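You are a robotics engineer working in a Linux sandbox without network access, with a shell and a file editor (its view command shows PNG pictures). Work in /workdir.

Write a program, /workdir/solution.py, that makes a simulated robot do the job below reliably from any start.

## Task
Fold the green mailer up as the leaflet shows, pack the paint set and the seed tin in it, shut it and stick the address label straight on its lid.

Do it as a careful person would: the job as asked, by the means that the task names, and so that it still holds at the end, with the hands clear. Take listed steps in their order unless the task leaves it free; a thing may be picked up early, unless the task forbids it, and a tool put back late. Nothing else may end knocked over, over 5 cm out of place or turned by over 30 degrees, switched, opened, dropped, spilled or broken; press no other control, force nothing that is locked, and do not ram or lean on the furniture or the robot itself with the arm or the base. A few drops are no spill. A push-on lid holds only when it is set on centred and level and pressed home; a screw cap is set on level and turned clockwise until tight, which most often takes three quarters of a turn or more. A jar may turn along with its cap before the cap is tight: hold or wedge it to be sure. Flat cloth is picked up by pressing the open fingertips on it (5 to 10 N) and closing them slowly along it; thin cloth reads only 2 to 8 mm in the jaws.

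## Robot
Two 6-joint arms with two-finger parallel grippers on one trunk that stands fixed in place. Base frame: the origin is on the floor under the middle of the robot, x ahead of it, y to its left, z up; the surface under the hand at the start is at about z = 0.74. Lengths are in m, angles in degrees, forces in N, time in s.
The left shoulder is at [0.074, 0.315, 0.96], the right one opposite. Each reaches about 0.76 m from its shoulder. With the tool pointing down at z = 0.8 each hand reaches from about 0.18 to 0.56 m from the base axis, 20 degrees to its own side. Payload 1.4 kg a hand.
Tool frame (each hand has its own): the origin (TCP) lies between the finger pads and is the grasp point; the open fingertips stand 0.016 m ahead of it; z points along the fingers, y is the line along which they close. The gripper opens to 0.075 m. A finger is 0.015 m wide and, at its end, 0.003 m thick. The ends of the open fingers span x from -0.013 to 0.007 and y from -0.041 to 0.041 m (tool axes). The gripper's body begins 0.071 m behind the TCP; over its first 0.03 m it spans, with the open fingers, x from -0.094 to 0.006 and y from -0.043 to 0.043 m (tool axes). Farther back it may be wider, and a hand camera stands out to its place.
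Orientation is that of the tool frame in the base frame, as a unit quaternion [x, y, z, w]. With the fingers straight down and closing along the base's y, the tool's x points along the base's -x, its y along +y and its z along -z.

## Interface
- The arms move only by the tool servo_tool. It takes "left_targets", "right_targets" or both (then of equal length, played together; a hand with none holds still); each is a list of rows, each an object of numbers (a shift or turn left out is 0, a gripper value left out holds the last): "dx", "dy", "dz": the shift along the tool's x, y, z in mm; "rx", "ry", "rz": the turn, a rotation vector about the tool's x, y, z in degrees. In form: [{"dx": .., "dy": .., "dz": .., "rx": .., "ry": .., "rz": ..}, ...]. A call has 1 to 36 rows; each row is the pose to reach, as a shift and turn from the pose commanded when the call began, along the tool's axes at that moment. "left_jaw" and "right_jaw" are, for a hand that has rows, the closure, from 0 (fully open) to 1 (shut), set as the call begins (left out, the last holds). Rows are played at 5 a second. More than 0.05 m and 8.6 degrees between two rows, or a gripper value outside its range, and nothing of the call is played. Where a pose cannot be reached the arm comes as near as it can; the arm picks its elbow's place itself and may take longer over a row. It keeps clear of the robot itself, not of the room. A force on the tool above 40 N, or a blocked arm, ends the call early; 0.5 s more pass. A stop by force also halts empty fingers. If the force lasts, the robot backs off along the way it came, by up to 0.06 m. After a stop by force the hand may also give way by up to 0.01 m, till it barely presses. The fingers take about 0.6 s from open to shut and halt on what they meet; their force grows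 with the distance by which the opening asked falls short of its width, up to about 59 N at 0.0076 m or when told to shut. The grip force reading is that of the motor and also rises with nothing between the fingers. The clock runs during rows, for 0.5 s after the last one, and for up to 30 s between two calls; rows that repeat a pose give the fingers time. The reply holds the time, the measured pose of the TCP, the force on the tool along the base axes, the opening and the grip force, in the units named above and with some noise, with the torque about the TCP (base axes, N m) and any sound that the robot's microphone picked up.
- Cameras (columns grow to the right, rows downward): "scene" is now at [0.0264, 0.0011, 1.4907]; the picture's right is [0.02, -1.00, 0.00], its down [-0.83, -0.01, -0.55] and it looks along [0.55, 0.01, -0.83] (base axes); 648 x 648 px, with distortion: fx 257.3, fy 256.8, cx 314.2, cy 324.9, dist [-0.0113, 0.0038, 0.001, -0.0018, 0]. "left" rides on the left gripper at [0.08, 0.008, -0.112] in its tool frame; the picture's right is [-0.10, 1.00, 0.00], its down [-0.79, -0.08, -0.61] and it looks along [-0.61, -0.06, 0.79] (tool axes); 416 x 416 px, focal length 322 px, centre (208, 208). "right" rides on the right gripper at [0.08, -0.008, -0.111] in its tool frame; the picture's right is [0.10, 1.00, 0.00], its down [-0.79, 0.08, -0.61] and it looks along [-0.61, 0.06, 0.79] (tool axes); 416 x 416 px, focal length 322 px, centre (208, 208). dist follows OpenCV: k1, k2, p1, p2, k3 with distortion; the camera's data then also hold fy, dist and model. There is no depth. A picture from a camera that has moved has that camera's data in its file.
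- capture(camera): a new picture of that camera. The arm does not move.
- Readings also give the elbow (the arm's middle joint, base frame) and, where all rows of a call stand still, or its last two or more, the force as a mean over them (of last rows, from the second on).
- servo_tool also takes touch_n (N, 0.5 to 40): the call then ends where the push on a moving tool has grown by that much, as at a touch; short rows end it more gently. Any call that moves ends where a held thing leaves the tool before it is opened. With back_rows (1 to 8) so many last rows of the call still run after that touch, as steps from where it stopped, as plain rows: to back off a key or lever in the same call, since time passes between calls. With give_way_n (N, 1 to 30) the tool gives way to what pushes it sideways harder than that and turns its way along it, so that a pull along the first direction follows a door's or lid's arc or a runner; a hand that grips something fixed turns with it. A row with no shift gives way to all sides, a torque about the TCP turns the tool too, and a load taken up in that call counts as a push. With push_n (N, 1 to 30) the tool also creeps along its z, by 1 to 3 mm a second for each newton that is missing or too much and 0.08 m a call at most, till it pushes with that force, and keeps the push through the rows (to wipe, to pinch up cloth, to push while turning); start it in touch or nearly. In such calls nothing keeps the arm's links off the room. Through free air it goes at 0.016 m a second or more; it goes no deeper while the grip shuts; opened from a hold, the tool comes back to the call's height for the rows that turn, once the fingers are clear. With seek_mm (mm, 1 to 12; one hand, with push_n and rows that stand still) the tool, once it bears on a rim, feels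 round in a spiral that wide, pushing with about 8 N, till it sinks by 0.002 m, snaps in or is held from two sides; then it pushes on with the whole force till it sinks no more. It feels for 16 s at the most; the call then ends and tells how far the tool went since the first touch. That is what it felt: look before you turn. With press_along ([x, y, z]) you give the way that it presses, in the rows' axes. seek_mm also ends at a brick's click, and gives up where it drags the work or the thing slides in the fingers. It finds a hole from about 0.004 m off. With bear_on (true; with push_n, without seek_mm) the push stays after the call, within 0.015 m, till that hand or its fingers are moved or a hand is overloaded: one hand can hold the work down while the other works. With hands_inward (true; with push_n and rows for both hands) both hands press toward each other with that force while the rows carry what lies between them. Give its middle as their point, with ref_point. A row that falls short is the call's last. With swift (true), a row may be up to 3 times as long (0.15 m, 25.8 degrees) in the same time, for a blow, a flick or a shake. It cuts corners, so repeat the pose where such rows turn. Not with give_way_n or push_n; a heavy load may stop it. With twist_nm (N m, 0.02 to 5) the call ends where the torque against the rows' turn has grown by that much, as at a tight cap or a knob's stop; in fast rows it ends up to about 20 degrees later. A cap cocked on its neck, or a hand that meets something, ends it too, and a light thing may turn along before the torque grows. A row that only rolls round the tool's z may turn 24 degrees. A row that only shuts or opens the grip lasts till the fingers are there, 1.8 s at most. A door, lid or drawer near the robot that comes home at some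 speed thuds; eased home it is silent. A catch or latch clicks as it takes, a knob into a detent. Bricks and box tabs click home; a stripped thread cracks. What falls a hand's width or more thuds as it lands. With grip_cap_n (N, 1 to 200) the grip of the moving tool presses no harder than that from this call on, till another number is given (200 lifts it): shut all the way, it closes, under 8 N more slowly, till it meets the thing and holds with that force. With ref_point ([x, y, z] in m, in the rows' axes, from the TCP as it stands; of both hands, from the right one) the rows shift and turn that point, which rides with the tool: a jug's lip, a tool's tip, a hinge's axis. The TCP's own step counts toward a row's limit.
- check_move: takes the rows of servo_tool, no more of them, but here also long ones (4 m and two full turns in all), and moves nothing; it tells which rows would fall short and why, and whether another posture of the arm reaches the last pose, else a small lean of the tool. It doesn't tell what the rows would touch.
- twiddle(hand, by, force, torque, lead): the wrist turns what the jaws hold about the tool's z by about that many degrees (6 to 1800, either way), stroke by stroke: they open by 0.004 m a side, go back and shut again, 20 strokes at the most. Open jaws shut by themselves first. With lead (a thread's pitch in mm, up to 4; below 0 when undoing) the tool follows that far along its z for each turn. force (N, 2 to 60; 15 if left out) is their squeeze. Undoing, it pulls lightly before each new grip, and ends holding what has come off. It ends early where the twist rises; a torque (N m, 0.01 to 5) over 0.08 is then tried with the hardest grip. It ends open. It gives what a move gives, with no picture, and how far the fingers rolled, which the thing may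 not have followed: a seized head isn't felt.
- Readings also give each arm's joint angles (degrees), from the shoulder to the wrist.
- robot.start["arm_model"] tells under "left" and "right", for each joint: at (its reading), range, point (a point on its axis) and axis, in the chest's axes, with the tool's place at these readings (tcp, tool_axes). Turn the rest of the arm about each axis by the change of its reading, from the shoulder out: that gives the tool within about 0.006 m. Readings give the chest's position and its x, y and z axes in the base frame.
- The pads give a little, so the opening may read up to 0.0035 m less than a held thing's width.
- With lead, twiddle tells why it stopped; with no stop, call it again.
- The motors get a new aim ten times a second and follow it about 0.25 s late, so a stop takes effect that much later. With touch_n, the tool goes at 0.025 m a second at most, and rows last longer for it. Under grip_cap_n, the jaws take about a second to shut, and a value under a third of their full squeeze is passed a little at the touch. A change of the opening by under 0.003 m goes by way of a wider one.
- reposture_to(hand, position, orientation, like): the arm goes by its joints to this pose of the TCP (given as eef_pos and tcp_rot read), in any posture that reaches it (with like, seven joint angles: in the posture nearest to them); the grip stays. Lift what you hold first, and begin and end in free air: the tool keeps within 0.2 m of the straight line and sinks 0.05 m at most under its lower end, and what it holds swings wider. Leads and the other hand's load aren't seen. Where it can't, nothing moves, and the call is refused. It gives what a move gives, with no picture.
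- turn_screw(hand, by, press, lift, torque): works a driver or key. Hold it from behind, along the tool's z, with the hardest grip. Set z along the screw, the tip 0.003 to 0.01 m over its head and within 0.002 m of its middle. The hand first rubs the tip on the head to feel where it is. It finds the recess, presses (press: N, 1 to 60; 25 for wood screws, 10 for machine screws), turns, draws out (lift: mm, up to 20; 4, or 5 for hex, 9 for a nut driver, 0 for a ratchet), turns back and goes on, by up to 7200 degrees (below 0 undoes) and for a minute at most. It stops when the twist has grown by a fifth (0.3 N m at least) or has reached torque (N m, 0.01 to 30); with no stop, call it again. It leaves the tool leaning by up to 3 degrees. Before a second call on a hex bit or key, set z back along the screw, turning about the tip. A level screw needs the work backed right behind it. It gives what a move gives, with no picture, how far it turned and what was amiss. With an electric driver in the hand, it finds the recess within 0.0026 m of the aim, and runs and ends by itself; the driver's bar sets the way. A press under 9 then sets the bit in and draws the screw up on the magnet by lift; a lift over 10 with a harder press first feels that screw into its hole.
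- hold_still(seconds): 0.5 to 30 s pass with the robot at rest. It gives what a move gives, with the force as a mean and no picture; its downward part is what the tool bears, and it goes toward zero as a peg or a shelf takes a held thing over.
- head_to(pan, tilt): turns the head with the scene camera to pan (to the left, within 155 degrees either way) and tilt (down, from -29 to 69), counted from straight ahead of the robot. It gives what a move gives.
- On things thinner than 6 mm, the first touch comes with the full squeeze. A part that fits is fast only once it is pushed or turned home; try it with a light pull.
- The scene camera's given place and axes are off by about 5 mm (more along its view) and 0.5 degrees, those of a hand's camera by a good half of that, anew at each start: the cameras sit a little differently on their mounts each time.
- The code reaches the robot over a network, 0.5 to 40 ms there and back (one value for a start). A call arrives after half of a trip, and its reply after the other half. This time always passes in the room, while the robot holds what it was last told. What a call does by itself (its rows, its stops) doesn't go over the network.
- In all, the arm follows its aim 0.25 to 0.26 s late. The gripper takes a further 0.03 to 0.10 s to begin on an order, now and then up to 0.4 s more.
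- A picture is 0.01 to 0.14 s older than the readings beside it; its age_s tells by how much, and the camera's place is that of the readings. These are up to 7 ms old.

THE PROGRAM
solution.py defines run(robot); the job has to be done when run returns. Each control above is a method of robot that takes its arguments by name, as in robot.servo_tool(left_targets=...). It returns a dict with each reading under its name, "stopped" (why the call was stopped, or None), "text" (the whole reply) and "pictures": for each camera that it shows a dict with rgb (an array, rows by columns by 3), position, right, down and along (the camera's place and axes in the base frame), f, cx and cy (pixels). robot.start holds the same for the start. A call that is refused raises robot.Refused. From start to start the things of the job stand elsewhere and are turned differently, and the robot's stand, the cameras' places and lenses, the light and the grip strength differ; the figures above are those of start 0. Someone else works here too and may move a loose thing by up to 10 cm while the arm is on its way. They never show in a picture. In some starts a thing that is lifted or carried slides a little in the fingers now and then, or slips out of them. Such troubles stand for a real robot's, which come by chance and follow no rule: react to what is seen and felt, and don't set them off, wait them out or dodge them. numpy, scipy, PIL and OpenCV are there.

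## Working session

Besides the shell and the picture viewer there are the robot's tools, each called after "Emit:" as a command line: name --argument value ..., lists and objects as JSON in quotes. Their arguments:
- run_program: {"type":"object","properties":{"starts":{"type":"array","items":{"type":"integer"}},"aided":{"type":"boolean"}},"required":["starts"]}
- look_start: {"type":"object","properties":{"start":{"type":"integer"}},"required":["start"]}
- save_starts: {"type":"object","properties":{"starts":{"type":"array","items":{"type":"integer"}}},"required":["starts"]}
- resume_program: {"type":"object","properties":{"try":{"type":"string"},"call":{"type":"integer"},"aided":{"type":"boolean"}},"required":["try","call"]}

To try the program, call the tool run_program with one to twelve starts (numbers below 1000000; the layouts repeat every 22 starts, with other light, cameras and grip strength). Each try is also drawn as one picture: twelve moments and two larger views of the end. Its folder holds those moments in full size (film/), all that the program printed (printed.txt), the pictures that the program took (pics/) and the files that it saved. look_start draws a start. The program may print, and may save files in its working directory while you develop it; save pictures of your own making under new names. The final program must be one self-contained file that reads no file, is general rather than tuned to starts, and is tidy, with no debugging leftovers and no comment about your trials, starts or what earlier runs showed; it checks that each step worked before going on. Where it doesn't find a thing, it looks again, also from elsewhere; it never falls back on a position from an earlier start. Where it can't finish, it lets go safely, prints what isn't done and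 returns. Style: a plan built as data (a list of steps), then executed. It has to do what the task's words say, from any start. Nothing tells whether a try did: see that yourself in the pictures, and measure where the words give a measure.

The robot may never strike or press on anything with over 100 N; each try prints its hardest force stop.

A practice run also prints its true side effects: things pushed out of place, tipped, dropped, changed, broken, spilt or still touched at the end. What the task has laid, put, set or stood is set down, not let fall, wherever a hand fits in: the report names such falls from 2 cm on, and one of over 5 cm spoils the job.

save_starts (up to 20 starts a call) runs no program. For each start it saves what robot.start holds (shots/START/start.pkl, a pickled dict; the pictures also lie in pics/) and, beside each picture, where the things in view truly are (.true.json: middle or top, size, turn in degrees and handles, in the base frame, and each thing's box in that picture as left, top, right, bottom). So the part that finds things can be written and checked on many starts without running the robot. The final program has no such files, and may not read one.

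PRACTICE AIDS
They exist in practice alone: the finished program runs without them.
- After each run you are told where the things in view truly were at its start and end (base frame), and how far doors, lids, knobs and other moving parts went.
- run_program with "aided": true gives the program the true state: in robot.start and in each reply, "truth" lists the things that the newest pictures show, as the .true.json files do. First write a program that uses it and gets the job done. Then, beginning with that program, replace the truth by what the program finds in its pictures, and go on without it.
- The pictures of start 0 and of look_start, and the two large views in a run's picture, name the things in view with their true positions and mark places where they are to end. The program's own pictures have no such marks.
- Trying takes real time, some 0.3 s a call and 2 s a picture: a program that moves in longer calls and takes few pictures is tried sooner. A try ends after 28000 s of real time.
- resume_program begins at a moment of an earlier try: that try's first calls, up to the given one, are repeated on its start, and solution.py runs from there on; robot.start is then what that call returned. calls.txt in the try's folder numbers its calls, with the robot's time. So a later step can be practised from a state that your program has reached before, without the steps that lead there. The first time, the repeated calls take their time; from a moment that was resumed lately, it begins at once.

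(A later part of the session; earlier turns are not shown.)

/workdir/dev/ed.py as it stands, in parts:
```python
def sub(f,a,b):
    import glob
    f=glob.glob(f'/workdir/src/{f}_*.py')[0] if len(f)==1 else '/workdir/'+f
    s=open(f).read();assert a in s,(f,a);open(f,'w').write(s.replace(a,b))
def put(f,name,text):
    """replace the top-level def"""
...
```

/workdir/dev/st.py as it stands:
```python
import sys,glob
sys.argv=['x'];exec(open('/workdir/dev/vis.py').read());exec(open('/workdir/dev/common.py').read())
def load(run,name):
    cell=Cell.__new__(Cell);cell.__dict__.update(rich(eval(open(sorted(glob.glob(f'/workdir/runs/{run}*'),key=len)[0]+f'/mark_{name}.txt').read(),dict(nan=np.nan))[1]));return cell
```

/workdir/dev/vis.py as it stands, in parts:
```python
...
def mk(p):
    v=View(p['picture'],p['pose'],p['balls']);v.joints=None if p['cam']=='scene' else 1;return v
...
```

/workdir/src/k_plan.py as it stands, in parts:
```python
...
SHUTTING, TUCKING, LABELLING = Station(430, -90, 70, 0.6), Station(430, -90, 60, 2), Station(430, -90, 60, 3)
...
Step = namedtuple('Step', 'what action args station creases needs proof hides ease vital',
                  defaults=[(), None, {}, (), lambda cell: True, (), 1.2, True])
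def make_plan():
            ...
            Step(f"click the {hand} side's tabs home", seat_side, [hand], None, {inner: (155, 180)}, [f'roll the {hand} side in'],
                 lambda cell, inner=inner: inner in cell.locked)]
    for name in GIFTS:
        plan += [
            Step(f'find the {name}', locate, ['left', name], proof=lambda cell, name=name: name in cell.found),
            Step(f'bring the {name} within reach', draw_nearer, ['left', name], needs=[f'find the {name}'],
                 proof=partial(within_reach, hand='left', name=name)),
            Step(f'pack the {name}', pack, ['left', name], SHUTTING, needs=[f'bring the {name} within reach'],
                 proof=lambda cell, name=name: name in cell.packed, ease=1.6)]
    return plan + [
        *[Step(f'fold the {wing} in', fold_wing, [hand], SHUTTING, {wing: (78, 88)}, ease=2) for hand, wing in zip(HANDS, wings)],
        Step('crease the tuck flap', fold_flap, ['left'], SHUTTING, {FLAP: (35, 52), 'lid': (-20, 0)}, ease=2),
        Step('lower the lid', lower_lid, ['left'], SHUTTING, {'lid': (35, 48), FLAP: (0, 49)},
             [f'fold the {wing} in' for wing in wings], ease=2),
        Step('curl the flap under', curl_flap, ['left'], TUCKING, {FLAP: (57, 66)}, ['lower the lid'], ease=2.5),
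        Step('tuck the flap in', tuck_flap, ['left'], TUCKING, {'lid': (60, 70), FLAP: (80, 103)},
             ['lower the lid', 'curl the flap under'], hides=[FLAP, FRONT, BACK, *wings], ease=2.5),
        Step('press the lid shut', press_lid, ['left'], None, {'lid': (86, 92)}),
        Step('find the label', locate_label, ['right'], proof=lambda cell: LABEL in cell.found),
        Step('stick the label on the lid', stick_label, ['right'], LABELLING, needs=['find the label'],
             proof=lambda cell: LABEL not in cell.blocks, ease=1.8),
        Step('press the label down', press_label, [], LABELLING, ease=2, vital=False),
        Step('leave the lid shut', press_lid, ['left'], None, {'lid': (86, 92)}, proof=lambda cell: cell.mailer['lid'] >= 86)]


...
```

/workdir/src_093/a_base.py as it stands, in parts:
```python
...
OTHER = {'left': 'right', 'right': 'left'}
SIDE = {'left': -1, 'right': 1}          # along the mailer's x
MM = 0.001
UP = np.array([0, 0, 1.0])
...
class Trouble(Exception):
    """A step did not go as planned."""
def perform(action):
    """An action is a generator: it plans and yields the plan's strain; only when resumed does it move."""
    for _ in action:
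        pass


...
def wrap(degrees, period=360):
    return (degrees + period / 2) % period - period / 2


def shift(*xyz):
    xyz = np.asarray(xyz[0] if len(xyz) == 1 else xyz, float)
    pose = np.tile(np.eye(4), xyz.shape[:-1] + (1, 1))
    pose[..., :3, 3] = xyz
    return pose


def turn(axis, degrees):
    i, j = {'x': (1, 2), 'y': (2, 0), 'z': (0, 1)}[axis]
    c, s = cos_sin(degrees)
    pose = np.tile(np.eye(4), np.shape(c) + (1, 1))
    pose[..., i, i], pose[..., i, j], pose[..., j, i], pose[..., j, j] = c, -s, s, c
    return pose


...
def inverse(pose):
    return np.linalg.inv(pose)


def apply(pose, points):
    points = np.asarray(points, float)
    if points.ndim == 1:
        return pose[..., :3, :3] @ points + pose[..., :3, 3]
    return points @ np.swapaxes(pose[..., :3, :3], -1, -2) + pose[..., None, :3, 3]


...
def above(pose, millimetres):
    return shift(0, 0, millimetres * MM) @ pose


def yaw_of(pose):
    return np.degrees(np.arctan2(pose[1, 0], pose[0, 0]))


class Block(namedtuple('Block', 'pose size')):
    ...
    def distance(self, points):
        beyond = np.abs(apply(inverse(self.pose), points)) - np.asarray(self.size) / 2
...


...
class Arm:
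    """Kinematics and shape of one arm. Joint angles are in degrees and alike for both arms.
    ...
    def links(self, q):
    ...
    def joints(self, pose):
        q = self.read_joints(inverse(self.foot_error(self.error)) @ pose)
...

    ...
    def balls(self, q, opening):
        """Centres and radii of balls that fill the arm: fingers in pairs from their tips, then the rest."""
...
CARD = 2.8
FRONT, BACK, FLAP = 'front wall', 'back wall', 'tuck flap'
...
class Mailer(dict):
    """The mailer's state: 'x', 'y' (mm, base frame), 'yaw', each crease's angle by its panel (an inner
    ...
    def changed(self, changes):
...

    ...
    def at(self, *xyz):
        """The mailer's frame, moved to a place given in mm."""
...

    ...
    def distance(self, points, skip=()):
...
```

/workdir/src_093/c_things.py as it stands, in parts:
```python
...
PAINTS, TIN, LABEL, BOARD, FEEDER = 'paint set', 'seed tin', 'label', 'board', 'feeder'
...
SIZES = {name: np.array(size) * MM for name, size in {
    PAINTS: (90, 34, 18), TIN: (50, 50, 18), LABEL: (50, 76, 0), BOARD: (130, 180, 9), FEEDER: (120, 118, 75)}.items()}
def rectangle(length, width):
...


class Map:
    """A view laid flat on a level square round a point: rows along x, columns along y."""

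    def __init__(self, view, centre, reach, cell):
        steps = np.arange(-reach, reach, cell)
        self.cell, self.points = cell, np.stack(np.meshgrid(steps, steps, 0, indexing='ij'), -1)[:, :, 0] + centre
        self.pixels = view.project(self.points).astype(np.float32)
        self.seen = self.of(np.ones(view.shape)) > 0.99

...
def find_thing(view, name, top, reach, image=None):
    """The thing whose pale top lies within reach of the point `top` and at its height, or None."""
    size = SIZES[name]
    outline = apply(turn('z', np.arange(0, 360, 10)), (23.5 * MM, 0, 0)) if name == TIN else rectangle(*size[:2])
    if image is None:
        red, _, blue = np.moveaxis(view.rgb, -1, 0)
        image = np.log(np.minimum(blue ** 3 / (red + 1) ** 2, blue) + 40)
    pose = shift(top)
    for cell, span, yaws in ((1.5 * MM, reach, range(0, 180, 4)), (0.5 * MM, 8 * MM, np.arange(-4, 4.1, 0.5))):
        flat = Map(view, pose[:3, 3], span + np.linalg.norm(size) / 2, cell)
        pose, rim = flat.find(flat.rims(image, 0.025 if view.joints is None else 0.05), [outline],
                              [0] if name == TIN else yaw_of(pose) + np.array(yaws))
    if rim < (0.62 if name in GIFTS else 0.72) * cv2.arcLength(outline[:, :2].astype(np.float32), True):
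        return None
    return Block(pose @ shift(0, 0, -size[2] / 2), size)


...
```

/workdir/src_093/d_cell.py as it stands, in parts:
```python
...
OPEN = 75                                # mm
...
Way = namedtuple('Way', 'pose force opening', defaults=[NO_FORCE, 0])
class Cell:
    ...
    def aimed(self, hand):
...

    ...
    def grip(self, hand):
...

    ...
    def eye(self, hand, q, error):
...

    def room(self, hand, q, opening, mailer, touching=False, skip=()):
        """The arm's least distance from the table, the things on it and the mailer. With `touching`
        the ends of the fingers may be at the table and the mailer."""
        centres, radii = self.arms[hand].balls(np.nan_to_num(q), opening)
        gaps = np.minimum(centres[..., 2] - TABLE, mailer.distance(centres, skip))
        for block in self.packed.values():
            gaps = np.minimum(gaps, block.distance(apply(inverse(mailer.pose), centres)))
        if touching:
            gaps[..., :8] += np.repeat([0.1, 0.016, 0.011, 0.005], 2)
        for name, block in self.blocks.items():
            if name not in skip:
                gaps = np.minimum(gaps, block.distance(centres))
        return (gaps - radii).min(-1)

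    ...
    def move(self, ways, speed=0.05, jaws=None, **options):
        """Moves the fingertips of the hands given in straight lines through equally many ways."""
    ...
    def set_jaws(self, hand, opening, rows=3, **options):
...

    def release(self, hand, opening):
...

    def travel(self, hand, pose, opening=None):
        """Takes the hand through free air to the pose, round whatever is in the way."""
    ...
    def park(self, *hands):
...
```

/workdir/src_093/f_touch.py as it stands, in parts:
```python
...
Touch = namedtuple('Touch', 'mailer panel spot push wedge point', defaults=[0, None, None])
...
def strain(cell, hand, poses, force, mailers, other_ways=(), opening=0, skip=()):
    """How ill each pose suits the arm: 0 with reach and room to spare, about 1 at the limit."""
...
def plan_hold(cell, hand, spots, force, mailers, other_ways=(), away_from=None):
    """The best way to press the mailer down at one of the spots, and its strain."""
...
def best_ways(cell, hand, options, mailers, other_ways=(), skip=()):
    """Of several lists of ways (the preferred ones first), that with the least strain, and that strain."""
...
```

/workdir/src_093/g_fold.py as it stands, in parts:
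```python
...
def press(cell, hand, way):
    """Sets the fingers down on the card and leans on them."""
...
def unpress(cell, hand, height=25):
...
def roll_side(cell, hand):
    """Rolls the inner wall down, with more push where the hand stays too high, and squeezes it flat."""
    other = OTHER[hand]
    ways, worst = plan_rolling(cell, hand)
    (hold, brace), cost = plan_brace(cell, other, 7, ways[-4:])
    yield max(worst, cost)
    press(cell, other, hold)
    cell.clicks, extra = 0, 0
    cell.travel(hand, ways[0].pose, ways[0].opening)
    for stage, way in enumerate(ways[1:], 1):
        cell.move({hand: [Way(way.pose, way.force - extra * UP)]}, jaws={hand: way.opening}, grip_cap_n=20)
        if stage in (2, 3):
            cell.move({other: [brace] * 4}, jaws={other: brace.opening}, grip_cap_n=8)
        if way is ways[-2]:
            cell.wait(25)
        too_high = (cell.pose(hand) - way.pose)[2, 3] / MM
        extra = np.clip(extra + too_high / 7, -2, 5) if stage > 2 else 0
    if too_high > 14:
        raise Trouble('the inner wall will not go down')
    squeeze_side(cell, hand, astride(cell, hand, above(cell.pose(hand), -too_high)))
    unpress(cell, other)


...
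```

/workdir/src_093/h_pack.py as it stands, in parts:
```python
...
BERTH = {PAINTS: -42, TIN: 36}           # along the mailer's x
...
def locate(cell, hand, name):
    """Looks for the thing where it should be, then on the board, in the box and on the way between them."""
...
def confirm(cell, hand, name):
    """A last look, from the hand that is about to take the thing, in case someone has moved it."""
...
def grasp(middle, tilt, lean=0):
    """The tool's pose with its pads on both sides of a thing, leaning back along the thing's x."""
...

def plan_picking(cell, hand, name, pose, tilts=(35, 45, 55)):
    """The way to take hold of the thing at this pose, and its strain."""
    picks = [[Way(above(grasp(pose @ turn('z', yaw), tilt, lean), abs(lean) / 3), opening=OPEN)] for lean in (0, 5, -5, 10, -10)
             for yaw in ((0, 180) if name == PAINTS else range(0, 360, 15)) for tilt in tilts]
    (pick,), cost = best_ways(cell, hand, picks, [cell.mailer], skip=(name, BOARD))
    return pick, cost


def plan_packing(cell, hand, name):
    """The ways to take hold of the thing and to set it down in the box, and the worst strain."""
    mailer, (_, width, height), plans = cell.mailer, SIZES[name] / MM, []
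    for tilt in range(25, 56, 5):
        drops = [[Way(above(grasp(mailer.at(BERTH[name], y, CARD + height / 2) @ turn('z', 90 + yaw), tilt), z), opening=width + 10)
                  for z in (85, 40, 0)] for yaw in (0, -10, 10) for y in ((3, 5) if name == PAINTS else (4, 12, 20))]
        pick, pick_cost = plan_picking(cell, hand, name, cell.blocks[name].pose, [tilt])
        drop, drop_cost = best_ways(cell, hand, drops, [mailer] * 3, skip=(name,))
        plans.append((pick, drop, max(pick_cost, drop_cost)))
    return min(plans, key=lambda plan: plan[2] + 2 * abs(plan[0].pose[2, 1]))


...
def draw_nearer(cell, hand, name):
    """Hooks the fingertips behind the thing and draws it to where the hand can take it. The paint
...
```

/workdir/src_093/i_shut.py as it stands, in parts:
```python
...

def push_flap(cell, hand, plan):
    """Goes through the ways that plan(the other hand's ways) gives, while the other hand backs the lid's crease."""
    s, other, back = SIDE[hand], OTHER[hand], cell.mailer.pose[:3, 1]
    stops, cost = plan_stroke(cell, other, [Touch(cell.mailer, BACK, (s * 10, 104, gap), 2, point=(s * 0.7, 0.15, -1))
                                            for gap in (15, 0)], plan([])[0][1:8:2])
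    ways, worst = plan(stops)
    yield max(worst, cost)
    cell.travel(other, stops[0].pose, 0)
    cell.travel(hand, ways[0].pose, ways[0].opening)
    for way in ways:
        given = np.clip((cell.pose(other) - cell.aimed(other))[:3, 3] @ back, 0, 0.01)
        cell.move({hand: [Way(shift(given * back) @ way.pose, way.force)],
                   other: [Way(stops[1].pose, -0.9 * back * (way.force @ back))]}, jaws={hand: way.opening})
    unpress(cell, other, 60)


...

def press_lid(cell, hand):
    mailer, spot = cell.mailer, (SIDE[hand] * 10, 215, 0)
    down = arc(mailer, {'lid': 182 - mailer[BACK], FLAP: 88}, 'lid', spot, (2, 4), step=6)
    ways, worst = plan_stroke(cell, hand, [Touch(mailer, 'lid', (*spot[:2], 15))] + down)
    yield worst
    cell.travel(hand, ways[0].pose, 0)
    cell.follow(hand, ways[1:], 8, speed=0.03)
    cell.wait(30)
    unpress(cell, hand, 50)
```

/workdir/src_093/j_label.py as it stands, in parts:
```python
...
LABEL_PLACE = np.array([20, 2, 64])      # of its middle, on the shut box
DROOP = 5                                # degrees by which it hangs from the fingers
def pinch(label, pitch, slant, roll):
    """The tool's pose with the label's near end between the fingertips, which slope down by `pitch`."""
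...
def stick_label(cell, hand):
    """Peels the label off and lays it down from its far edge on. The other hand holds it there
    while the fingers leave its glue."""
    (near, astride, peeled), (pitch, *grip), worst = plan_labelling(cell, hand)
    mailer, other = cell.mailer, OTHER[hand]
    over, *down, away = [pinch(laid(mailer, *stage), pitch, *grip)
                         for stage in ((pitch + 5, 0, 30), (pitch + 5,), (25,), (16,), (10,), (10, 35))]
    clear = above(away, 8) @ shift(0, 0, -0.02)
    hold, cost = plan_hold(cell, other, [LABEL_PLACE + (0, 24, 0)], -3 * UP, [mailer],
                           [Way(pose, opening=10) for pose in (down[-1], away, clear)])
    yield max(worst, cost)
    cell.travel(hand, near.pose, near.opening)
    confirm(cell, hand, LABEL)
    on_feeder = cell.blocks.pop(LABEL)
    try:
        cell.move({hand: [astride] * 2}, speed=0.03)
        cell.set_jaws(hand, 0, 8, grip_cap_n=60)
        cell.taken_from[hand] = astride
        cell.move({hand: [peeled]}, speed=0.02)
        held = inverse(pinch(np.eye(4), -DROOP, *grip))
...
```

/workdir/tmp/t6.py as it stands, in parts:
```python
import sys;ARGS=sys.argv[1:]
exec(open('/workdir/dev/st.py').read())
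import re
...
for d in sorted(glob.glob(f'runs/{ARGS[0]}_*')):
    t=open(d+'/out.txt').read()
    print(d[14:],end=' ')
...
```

```bash
cd /workdir && cat dev/ed.py && cat > /tmp/e.py <<'E'
exec(open('/workdir/dev/ed.py').read())
put('h','plan_picking','''def plan_picking(cell, hand, name, pose, tilts=(35, 45, 55)):
    """The ways to hover over the thing at this pose and to take hold of it, and their strain."""
    picks = [above(grasp(pose @ turn('z', yaw), tilt, lean), abs(lean) / 3) for lean in (0, 5, -5, 10, -10)
             for yaw in ((0, 180) if name == PAINTS else range(0, 360, 15)) for tilt in tilts]
    options = [[Way(above(pick, up) @ shift(0, 0, -back * MM), opening=OPEN), Way(pick, opening=OPEN)]
               for pick in picks for up, back in ((60, 0), (25, 40))]
    return best_ways(cell, hand, options, [cell.mailer] * 2, skip=(name, BOARD))
''')
sub('h',"""        pick, pick_cost = plan_picking(cell, hand, name, cell.blocks[name].pose, [tilt])
        drop, drop_cost = best_ways(cell, hand, drops, [mailer] * 3, skip=(name,))
        plans.append((pick, drop, max(pick_cost, drop_cost)))
    return min(plans, key=lambda plan: plan[2] + 2 * abs(plan[0].pose[2, 1]))""","""        pick, pick_cost = plan_picking(cell, hand, name, cell.blocks[name].pose, [tilt])
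        drop, drop_cost = best_ways(cell, hand, drops, [mailer] * 3, skip=(name,))
        plans.append((pick, drop, max(pick_cost, drop_cost)))
    return min(plans, key=lambda plan: plan[2] + 2 * abs(plan[0][1].pose[2, 1]))""")
put('h','pack','''def take_hold(cell, hand, name, opening):
    cell.set_jaws(hand, 0, 8, grip_cap_n=25)
    if abs(cell.grip(hand) - SIZES[name][1] / MM + 1) > 6:
        cell.set_jaws(hand, opening)
        raise Trouble(f'the fingers have missed the {name}')


def pack(cell, hand, name):
    block, (length, width, _) = cell.blocks[name], SIZES[name] / MM
    (hover, pick), (over, _, drop), worst = plan_packing(cell, hand, name)
    yield worst
    cell.park(OTHER[hand])
    cell.travel(hand, hover.pose, OPEN)
    confirm(cell, hand, name)
    cell.move({hand: [pick] * 2})
    take_hold(cell, hand, name, OPEN)
    held = inverse(pick.pose) @ cell.blocks.pop(name).pose
    cell.taken_from[hand] = pick
    cell.arms[hand].load = [(*apply(held, (x * MM, 0, 0)) / MM, width / 2 + 3) for x in np.linspace(-0.6, 0.6, 5) * (length - width)]
    try:
        cell.move({hand: [above(pick.pose, 15), hover]})
        cell.travel(hand, over.pose)
        if cell.grip(hand) < width - 12:
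            raise Trouble(f'the {name} has slipped out of the fingers')
        for height in (50, 8):
            cell.move({hand: [above(drop.pose, height)] * 2})
            if cell.pose(hand)[2, 3] > cell.aimed(hand)[2, 3] + 9 * MM:
                raise Trouble(f'the {name} does not go down into the box')
        cell.move({hand: [Way(drop.pose, -1.5 * UP)] * 2}, speed=0.02)
    finally:
        cell.last_seen[name] = Block(cell.pose(hand) @ held, block.size).top
    cell.release(hand, drop.opening)
    cell.move({hand: [drop, above(drop.pose, 20) @ shift(0, 0, -5 * MM), over]})
    perform(locate(cell, hand, name))


def berthed(cell, name):
    """Whether the packed thing lies clear of where the flap and the lid's wings come down."""
    x, y, _ = apply(cell.packed[name].pose, outline_of(name)).T / MM
    return np.abs(x).max() < 76 and y.min() > -52


def settle(cell, hand, name):
    """Takes hold of a thing in the box again and moves it to its berth."""
    mailer, block, (_, width, height) = cell.mailer, cell.packed[name], SIZES[name] / MM
    x, y, _ = block.top / MM
    here = mailer.at(x, y, CARD + height / 2) @ turn('z', 90 + wrap(yaw_of(block.pose) - 90, 180) * (name == PAINTS))
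    there = mailer.at(BERTH[name], 6, CARD + height / 2) @ turn('z', 90)
    options = [[Way(above(grasp(middle @ shift(along * MM, 0, 0), tilt), z), opening=width + 12)
                for middle, z in ((here, 85), (here, 40), (here, 0), (there, 1), (there, 85))]
               for along in ((12, 0, 24) if name == PAINTS else (0,)) for tilt in range(5, 56, 5)]
    (over, _, pick, drop, away), worst = best_ways(cell, hand, options, [mailer] * 5, skip=(name,))
    yield worst
    cell.travel(hand, over.pose, over.opening)
    cell.move({hand: [pick] * 2}, speed=0.03)
    with suppress(Trouble):
        take_hold(cell, hand, name, pick.opening)
        cell.move({hand: [drop] * 2}, speed=0.02)
    cell.set_jaws(hand, drop.opening)
    unpress(cell, hand, 85)
    cell.last_seen[name] = there[:3, 3]
    perform(locate(cell, hand, name))
''')
sub('h',"(over, _, pick, drop, away), worst","(over, _, pick, drop, _), worst")
sub('d',"""        for block in self.packed.values():
            gaps = np.minimum(gaps, block.distance(apply(inverse(mailer.pose), centres)))""","""        for name, block in self.packed.items():
            if name not in skip:
                gaps = np.minimum(gaps, block.distance(apply(inverse(mailer.pose), centres)))""")
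sub('c',"""class Map:""","""def outline_of(name):
    return apply(turn('z', np.arange(0, 360, 10)), (23.5 * MM, 0, 0)) if name == TIN else rectangle(*SIZES[name][:2])


class Map:""")
sub('c',"""    size = SIZES[name]
    outline = apply(turn('z', np.arange(0, 360, 10)), (23.5 * MM, 0, 0)) if name == TIN else rectangle(*size[:2])
""","""    size, outline = SIZES[name], outline_of(name)
""")
sub('k',"""                 proof=lambda cell, name=name: name in cell.packed, ease=1.6)]""","""                 proof=lambda cell, name=name: name in cell.packed, ease=1.6),
            Step(f'move the {name} clear of the walls', settle, ['left', name], SHUTTING,
                 proof=partial(berthed, name=name), ease=2, vital=False)]""")
sub('i',"def press_lid(cell, hand):",'''def square_walls(cell, hand):
    """Presses the front and back walls upright, in case they have come to lean outwards."""
    s = SIDE[hand]
    touches = [Touch(cell.mailer, FRONT, (s * 10, -100, gap), push, point=(-s * 0.5, 0.4, -1))
               for gap, push in ((22, 0), (3, 0), (0, 2), *[(0, 4)] * 3, (3, 0), (22, 0))]
    yield from push_flap(cell, hand, partial(plan_stroke, cell, hand, touches))


def press_lid(cell, hand):''')
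sub('k',"""        Step('press the lid shut',""","""        Step('square the walls', square_walls, ['left'], TUCKING, ease=3, vital=False),
        Step('press the lid shut',""")
sub('j',"""    hold, cost = plan_hold(cell, other, [LABEL_PLACE + (0, 24, 0)], -3 * UP, [mailer],
                           [Way(pose, opening=10) for pose in (down[-1], away, clear)])
    yield max(worst, cost)
""","""
    def plan_dab():
        return plan_hold(cell, other, [LABEL_PLACE + (0, 24, 0)], -3 * UP, [mailer],
                         [Way(pose, opening=10) for pose in (down[-1], clear, clear @ shift(0, 0, -0.05))])

    yield max(worst, plan_dab()[1])
""")
sub('j',"""    press(cell, other, hold)
    cell.release(hand, 10)
    cell.move({hand: [away, clear]}, speed=0.02)
""","""    press(cell, other, plan_dab()[0])
    cell.release(hand, 10)
    with suppress(Trouble):
        for pose in (away, clear):
            cell.move({hand: [pose]}, speed=0.02)
""")
E
python3 /tmp/e.py && sed -i 's/push_flap/push_backed/g' src/i_shut.py && grep -n "push_flap" -r dev/*.py *.sh | cut -c1-140; cat dev/vis.py | head -20; cat dev/all.py dev/common.py | head -90
```

```text
def sub(f,a,b):
    import glob
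    f=glob.glob(f'/workdir/src/{f}_*.py')[0] if len(f)==1 else '/workdir/'+f
    s=open(f).read();assert a in s,(f,a);open(f,'w').write(s.replace(a,b))
def put(f,name,text):
    """replace the top-level def"""
    import glob,re
    f=glob.glob(f'/workdir/src/{f}_*.py')[0] if len(f)==1 else '/workdir/'+f
    s=open(f).read();m=re.search(r'^def '+name+r'\(.*?(?=^\n\n\S|\Z)',s,re.S|re.M)
    text=text.strip('\n')+'\n'
    s=s[:m.start()]+text+s[m.end():] if m else s+'\n\n'+text
    open(f,'w').write(s)
dev/tk.py:12:        if on and '.push_flap' in l:
import sys,glob,pickle,time
exec(''.join(open(f).read() for f in sorted(glob.glob('/workdir/src/*.py')))+open('/workdir/dev/wrap.py').read())
def groups(run):
    P=pickle.load(open(glob.glob(f'/workdir/runs/{run}*')[0]+'/views.pkl','rb'));G={}
    for p in P:
        if 'watch' in p: G.setdefault(p['watch'],[]).append(p)
    return G
def mk(p):
    v=View(p['picture'],p['pose'],p['balls']);v.joints=None if p['cam']=='scene' else 1;return v
def truth(g):
    T={}
    for p in g:
        T.update({n:p['true'][n] for n in SH if 'green mailer '+n in p['fresh']})
        if 'green mailer' in p['fresh']: T.update({n:p['true'][n] for n in ('x','y','yaw')})
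    return T
def draw(v,m,S=520):
    c=v.project(m.at(0,40,30)[:3,3]);w=200 if v.joints is None else 416
    x,y=(c-w/2).astype(int) if v.joints is None else (0,0)
    im=cv2.resize(v.lens['rgb'][y:y+w,x:x+w,::-1],(S,S),interpolation=cv2.INTER_CUBIC)
    for p in visible_rims(v,m.stack())[2]: cv2.circle(im,tuple(((p-(x,y)+.5)*S/w).astype(int).tolist()),1,(0,0,255),-1)
def main(cell):
    DETAIL.extend(['raise_side','roll_side','tuck_flap'])
    WAITS.extend(['fold_wing','fold_flap','lower_lid'])
    work(cell)
def upright(cell,hand,point):
    d=point[:2]-cell.arms[hand].foot[:2,3]
    return shift(point)@turn('z',np.degrees(np.arctan2(d[1],d[0])))@DOWN@turn('y',-np.clip((np.linalg.norm(d)-0.36)*150,8,40))@shift(0,0,-0.016)
def drag(cell,goal,spots={'left':(-125,20),'right':(125,20)}):
    goal=cell.mailer.changed(goal)
    P={h:upright(cell,h,cell.mailer.at(*spots[h],CARD)[:3,3]) for h in HANDS};F=np.array([0,0,-5.])
    G={h:upright(cell,h,goal.at(*spots[h],CARD)[:3,3]) for h in HANDS};D={h:F+2.8*unit(apply(G[h],TIP)-apply(P[h],TIP)) for h in HANDS}
    for h in HANDS: cell.travel(h,above(P[h],20),0)
    cell.move({h:[P[h],Way(P[h],F),Way(P[h],D[h]),Way(G[h],D[h])] for h in HANDS},speed=0.04)
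    cell.move({h:[cell.pose(h),above(cell.pose(h),30)] for h in HANDS})
    cell.mailer=goal
QUIET=[]
def probe(cell,tag,hand):
    if not any(tag.startswith(q) for q in QUIET): peek(cell,tag,hand,cams=[hand])
def do(cell,name,f,*a):
    f(cell,*a);k=len(cell.robot.pics);V=watch(cell);T={}
    cell.mailer=m=fit_mailer(V,cell.mailer,[n for n in STEP_TO if 'top' not in n and n not in cell.locked])
    for p in cell.robot.pics[k:]:
        p['watch']=name
        T.update({n:v for n,v in p['true'].items() if n in('x','y','yaw') and 'green mailer' in p['fresh'] or 'green mailer '+n in p['fresh']})
    if not T: cell.mailer=Mailer(p['mailer'])
    mark(cell,name);print('     misfit',*[f'{SH.get(n,n)}{m[n]-T[n]:+.0f}' for n in T if abs(m[n]-T[n])>4])
def true_block(cell,name):
    if name not in cell.robot.truth: return cell.blocks[name]
    t=cell.robot.truth[name];g=cell.gauge
    return Block(shift(np.array(t['centre'])+(g[0]*MM,g[1]*MM,0))@turn('z',t['yaw']),tuple(t['size']))
```

```bash
cd /workdir && cat > /tmp/q.py <<'E'
exec(open('/workdir/dev/st.py').read())
import os,re
t=open('runs/093_start33/out.txt').read()
print(re.findall(r'== \d+s #(\d+) (\w+ left paint set)',t))
cell=load('093_start33',1071)
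(h,p),d,w=plan_packing(cell,'left',PAINTS);print('33',w,cell.blocks[PAINTS].top,cell.arms['left'].joints(h.pose),cell.arms['left'].joints(p.pose),(h.pose-p.pose)[:3,3]*1000,plan_picking(cell,'left',PAINTS,cell.blocks[PAINTS].pose)[1])
for n,_ in re.findall(r'== \d+s #(\d+) (draw_nearer left paint set)',t):
    cell=load('093_start33',n);t0=time.time();g=draw_nearer(cell,'left',PAINTS);print(next(g),g.gi_frame.f_locals['goal'].top*1000,[round(p[0],2) for p in g.gi_frame.f_locals['plans']],time.time()-t0)
cell=load('093_start27',1658);g=settle(cell,'left',PAINTS);print('settle',berthed(cell,PAINTS),berthed(cell,TIN),next(g),g.gi_frame.f_locals['pick'].pose[:3,2])
for x,y in ((60,0),(0,-30),(-58,-28),(58,-28)):
    cell.packed[TIN]=Block(shift(x*MM,y*MM,0.012),SIZES[TIN]);P=cell.packed.pop(PAINTS,None);print(x,y,berthed(cell,TIN),next(settle(cell,'left',TIN)))
for r in sorted(glob.glob('runs/09[13]_start*')):
    t=open(r+'/out.txt').read()
    m=re.search(r'#(\d+) stick_label right \n  strain (\S+)( -> slide (\S+) (\S+) (\S+))?',t)
    if not m: continue
    cell=load(r[5:],m[1]);hand,other='right','left'
    if m[3]: cell.mailer=cell.mailer.changed(dict(x=float(m[4]),y=float(m[5]),yaw=float(m[6])))
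    g=stick_label(cell,hand);w=next(g);L=g.gi_frame.f_locals;hold,cost=L['plan_dab']()
    ql=cell.arms[other].joints(hold.pose);out=[]
    for p in (L['down'][-1],L['away'],L['clear']):
        qr=cell.arms[hand].joints(p);(a,ra),(b,rb)=cell.arms[other].balls(ql,0),cell.arms[hand].balls(qr,10)
        D=np.linalg.norm(a[:,None]-b,axis=-1)-ra[:,None]-rb
        out.append((round(D.min()/MM),*map(int,np.unravel_index(D.argmin(),D.shape))))
    c2=load(r[5:],re.search(r'#(\d+) press_lid',t)[1]);t0=time.time();g=square_walls(c2,'left');w2=next(g);L2=g.gi_yieldfrom.gi_frame.f_locals
    print(r[5:],round(w,2),round(cost,2),out,np.round(hold.pose[:3,2],1),'square',round(w2,2),round(time.time()-t0),np.round(L2['ways'][4].pose[:3,2],1),np.round(L2['ways'][4].pose[:3,0],1),np.round(L2['stops'][1].pose[:3,2],1))
E
OMP_NUM_THREADS=1 python3 /tmp/q.py
```

```text
[('1055', 'locate left paint set'), ('1058', 'draw_nearer left paint set'), ('1071', 'pack left paint set'), ('1084', 'pack left paint set'), ('1097', 'pack left paint set'), ('1134', 'pack left paint set')]
33 0.6398258725599555 [0.7 0.4 0.8] [  3.   68.2  36.1  53.7 -30.9 -66.3] [  5.   78.3  28.8  49.8 -30.1 -64.2] [-12.5 -20.1  57.3] 0.0
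0.0 [682.8 409.4 767. ] [np.float64(1.83), np.float64(0.0), np.float64(0.0), np.float64(2.0), np.float64(0.0), np.float64(0.0)] 0.7799298763275146
settle False True 0.9307836564995159 [ 0.6 -0.1 -0.8]
60 0 False 2.4464829694620356
0 -30 False 1.9006483003963777
-58 -28 False 2.8607742596492054
58 -28 False 2.867647614524787
091_start1 0.14 0.02 [(44, 1, 1), (75, 28, 18), (70, 39, 32)] [-0.2 -0.7 -0.6] square 0.14 4 [ 0.3 -0.4 -0.9] [ 0.6  0.8 -0.1] [ 0.   0.6 -0.8]
091_start10 1.51 0.01 [(45, 0, 0), (80, 0, 0), (97, 1, 0)] [-0.3 -0.6 -0.8] square 0.16 4 [ 0.4 -0.3 -0.9] [ 0.4  0.9 -0.1] [-0.1  0.6 -0.8]
091_start12 0.28 0.02 [(44, 0, 1), (57, 39, 33), (49, 39, 33)] [-0.2 -0.4 -0.9] square 0.16 4 [ 0.3 -0.4 -0.9] [ 0.4  0.9 -0.2] [ 0.   0.6 -0.8]
091_start16 0.3 0.18 [(41, 28, 18), (68, 39, 36), (56, 39, 35)] [-0.1 -0.6 -0.8] square 0.16 4 [ 0.3 -0.4 -0.9] [ 0.7  0.7 -0.1] [ 0.1  0.6 -0.8]
091_start7 0.24 0.24 [(39, 14, 22), (72, 14, 11), (58, 39, 34)] [-0.2 -0.7 -0.6] square 0.16 5 [ 0.3 -0.4 -0.9] [ 0.7  0.7 -0.1] [ 0.1  0.6 -0.8]
093_start22 0.71 0.02 [(45, 0, 1), (57, 39, 34), (48, 39, 34)] [-0.2 -0.3 -0.9] square 0.16 5 [ 0.3 -0.4 -0.9] [ 0.7  0.7 -0.1] [ 0.1  0.6 -0.8]
093_start26 0.3 0.07 [(42, 3, 1), (74, 39, 34), (56, 39, 34)] [-0.3 -0.7 -0.6] square 0.16 4 [ 0.3 -0.4 -0.9] [ 0.4  0.9 -0.2] [ 0.1  0.6 -0.8]
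093_start28 0.44 0.02 [(45, 0, 1), (69, 39, 34), (57, 39, 34)] [-0.2 -0.6 -0.8] square 0.16 4 [ 0.3 -0.4 -0.9] [ 0.3  0.9 -0.2] [ 0.   0.6 -0.8]
093_start31 0.15 0.02 [(44, 1, 1), (65, 39, 33), (55, 39, 33)] [-0.2 -0.7 -0.6] square 0.16 4 [ 0.3 -0.4 -0.9] [ 0.6  0.8 -0.1] [ 0.   0.6 -0.8]
093_start35 0.4 0.12 [(43, 2, 1), (70, 39, 36), (55, 39, 34)] [-0.  -0.3 -0.9] square 0.16 4 [ 0.3 -0.4 -0.9] [ 0.6  0.8 -0.1] [ 0.1  0.6 -0.8]
093_start37 1.44 0.01 [(45, 1, 0), (80, 1, 0), (97, 1, 0)] [-0.2 -0.7 -0.6] square 0.16 4 [ 0.3 -0.4 -0.9] [ 0.6  0.8 -0.1] [ 0.1  0.6 -0.8]
093_start40 1.02 0.08 [(42, 3, 1), (65, 39, 35), (51, 39, 34)] [-0.3 -0.7 -0.6] square 0.16 4 [ 0.3 -0.4 -0.9] [ 0.5  0.8 -0.2] [ 0.1  0.6 -0.8]
093_start41 1.29 0.01 [(45, 1, 0), (80, 0, 0), (97, 1, 0)] [-0.2 -0.6 -0.8] square 0.16 4 [ 0.3 -0.4 -0.9] [ 0.6  0.8 -0.1] [ 0.   0.6 -0.8]
093_start42 1.36 0.01 [(45, 1, 0), (80, 0, 0), (97, 1, 0)] [-0.2 -0.6 -0.8] square 0.16 4 [ 0.3 -0.4 -0.9] [ 0.6  0.8 -0.1] [ 0.1  0.6 -0.8]
093_start43 1.28 0.17 [(42, 3, 1), (70, 28, 31), (58, 39, 34)] [-0.2 -0.7 -0.6] square 0.16 4 [ 0.3 -0.4 -0.9] [ 0.7  0.7 -0.1] [ 0.2  0.6 -0.8]
```

```bash
cd /workdir && cat > /tmp/q.py <<'E'
exec(open('/workdir/dev/st.py').read())
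import os,re
for r in sorted(glob.glob('runs/09[13]_start*')):
    t=open(r+'/out.txt').read()
    m=re.search(r'#(\d+) stick_label right \n  strain (\S+)( -> slide (\S+) (\S+) (\S+))?',t)
    if not m: continue
    cell=load(r[5:],m[1]);P=pickle.load(open(r+'/views.pkl','rb'))
    n=int(re.search(r'#(\d+)  .press l',t[m.start():])[1])
    out=[]
    for p in P:
        if n<=p['n']<=n+5:
            T=p['tool']['right']
            if '22' in r and p['n']==n: T=above(shift(-0.035*cell.mailer.pose[:3,1])@T,8)@shift(0,0,-0.02)
            ql,qr=cell.arms['left'].joints(p['tool']['left']),cell.arms['right'].joints(T)
            A,B=Arm('left'),Arm('right');A.GIVE=B.GIVE=np.zeros(6)
            (a,ra),(b,rb)=A.balls(ql,0),B.balls(qr,10)
            D=np.linalg.norm(a[:,None]-b,axis=-1)-ra[:,None]-rb;D[:14]=1
            U=apply(A.links(ql)[1],[(0,0,z) for z in np.linspace(0,.264,12)]);E=np.linalg.norm(U[:,None]-b,axis=-1)-rb
            out.append(((round(D.min()/MM),*map(int,np.unravel_index(D.argmin(),D.shape))),(round(E.min()/MM),*map(int,np.unravel_index(E.argmin(),E.shape)))))
    print(r[5:],out[:2])
E
OMP_NUM_THREADS=1 python3 /tmp/q.py
```

```text
091_start1 []
091_start10 []
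091_start12 []
091_start16 []
091_start7 []
093_start22 []
093_start26 []
093_start28 []
093_start31 []
093_start35 []
093_start37 []
093_start40 []
093_start41 []
093_start42 []
093_start43 []
```

```bash
cd /workdir && cat > /tmp/q.py <<'E'
exec(open('/workdir/dev/st.py').read())
import os,re
from PIL import Image
for r in sorted(glob.glob('runs/09[13]_start*')):
    t=open(r+'/out.txt').read()
    m=re.search(r'#(\d+) stick_label right \n  strain (\S+)( -> slide (\S+) (\S+) (\S+))?',t)
    if not m: continue
    cell=load(r[5:],m[1]);P=pickle.load(open(r+'/views.pkl','rb'));hand,other='right','left'
    F=sorted([f for f in os.listdir(f'{r}/pics') if f.endswith('png')],key=lambda f:int(f.split('_')[0]));F=F[len(F)-len(P):]
    n=int(re.search(r'#(\d+)  .press l',t[m.start():])[1])
    f,p=[(f,p) for f,p in zip(F,P) if p['n']<n and p['cam']=='left'][-1]
    cell.mailer=Mailer(p['mailer'])
    g=stick_label(cell,hand);w=next(g);L=g.gi_frame.f_locals
    held=inverse(pinch(np.eye(4),-DROOP,*L['grip']));plane=p['tool']['right']@held
    p['picture']['rgb']=np.array(Image.open(f'{r}/pics/{f}').convert('RGB'));v=mk(p);v.pose=inverse(plane)@v.pose;seen=find_thing(v,LABEL,(0,0,0),0.03)
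    slip=held@shift(seen.top)@turn('z',wrap(yaw_of(seen.pose),180))@inverse(held)
    hold,cost=plan_hold(cell,other,[LABEL_PLACE+(0,24,0)],-3*UP,[cell.mailer],[Way(p,opening=10) for p in (L['down'][-1],L['away'],L['clear'])])
    ql=cell.arms[other].joints(hold.pose);out=[]
    for T in (L['away'],L['clear']):
        qr=cell.arms['right'].joints(T@inverse(slip))
        A,B=Arm('left'),Arm('right');A.GIVE=B.GIVE=np.zeros(6)
        (a,ra),(b,rb)=A.balls(ql,0),B.balls(qr,10)
        D=np.linalg.norm(a[:,None]-b,axis=-1)-ra[:,None]-rb;D[:14]=1
        U=apply(A.links(ql)[1],[(0,0,z) for z in np.linspace(0,.264,12)]);E=np.linalg.norm(U[:,None]-b,axis=-1)-rb
        out.append(((round(D.min()/MM),*map(int,np.unravel_index(D.argmin(),D.shape))),(round(E.min()/MM),*map(int,np.unravel_index(E.argmin(),E.shape)))))
    print(r[5:],np.round(seen.top/MM),round(wrap(yaw_of(seen.pose),180),1),out,np.round(ql),np.round(qr))
E
OMP_NUM_THREADS=1 python3 /tmp/q.py
```

```text
091_start1 [4. 8. 0.] 0.5 [((55, 28, 18), (127, 9, 32)), ((65, 39, 32), (113, 9, 32))] [-26.  63.  57.  48.  53.   2.] [ 64.  31. 118.  10.  49. -36.]
091_start10 [ 1. 18.  0.] -1.5 [((123, 28, 0), (254, 8, 28)), ((120, 28, 0), (259, 8, 28))] [-24.  61.  61.  58.  41. -31.] [ 38.  17. 164. -56.  -7. 111.]
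091_start12 [-3. -2.  0.] -2.0 [((63, 39, 33), (104, 8, 32)), ((55, 39, 33), (88, 8, 32))] [-27.  65.  50.  64.  30. -57.] [ 69.  37. 109.  24.  54. -19.]
091_start16 [3. 5. 0.] -1.0 [((59, 39, 34), (91, 7, 34)), ((42, 39, 34), (68, 7, 34))] [-29.  52.  73.  49.  52.  80.] [71. 54. 77. 65. 52. 11.]
091_start7 [6. 4. 0.] -2.0 [((69, 28, 31), (107, 8, 34)), ((50, 39, 34), (86, 7, 33))] [-29.  47.  84.  33.  45.  34.] [70. 46. 86. 53. 47. -1.]
093_start22 [3. 8. 0.] 0.0 [((46, 39, 35), (56, 7, 34)), ((36, 39, 34), (31, 6, 34))] [-28.  56.  64.  60.  18. -70.] [73. 70. 50. 84. 57. 11.]
093_start26 [-0. 16.  0.] -0.5 [((59, 39, 34), (86, 7, 34)), ((41, 39, 34), (62, 7, 34))] [-30.  48.  78.  44.  18. -67.] [71. 57. 70. 70. 54. 11.]
093_start28 [1. 6. 0.] -0.5 [((58, 39, 33), (96, 8, 33)), ((50, 39, 33), (79, 8, 33))] [-25.  66.  53.  55.  39. -53.] [69. 47. 93. 44. 63. -6.]
093_start31 [ 6. 10.  0.] -1.0 [((64, 39, 33), (109, 8, 32)), ((55, 39, 33), (93, 8, 32))] [-26.  66.  48.  58.  50.  31.] [ 67.  40. 106.  20.  60. -22.]
093_start35 [0. 1. 0.] -1.0 [((66, 39, 34), (94, 7, 34)), ((49, 39, 34), (71, 7, 34))] [-30.  51.  73.  51.  20. -68.] [71. 54. 79. 65. 53.  8.]
093_start37 [3. 9. 0.] -0.5 [((90, 28, 2), (239, 11, 28)), ((84, 28, 0), (239, 11, 28))] [-31.  63.  52.  50.  26. -31.] [ 31.  18. 163. -57.  -5. 113.]
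093_start40 [-0.  9.  0.] 0.5 [((58, 39, 35), (78, 7, 34)), ((42, 39, 34), (53, 7, 34))] [-31.  47.  79.  44.  20. -66.] [72. 63. 59. 82. 52. 19.]
093_start41 [ 2. 12.  0.] -1.5 [((104, 28, 17), (226, 10, 28)), ((106, 28, 2), (225, 11, 28))] [-28.  67.  44.  61.  32. -25.] [ 35.  22. 156. -51.  -4. 109.]
093_start42 [ 1. 22.  0.] -0.5 [((108, 28, 0), (238, 9, 28)), ((105, 28, 0), (241, 9, 28))] [-26.  66.  51.  56.  40. -32.] [ 39.  14. 165. -56.   0. 112.]
093_start43 [ 2. 10.  0.] 2.0 [((45, 39, 34), (89, 9, 34)), ((28, 39, 34), (70, 9, 34))] [-35.  53.  70.  49.  19. -80.] [70. 43. 91. 57. 51.  8.]
```

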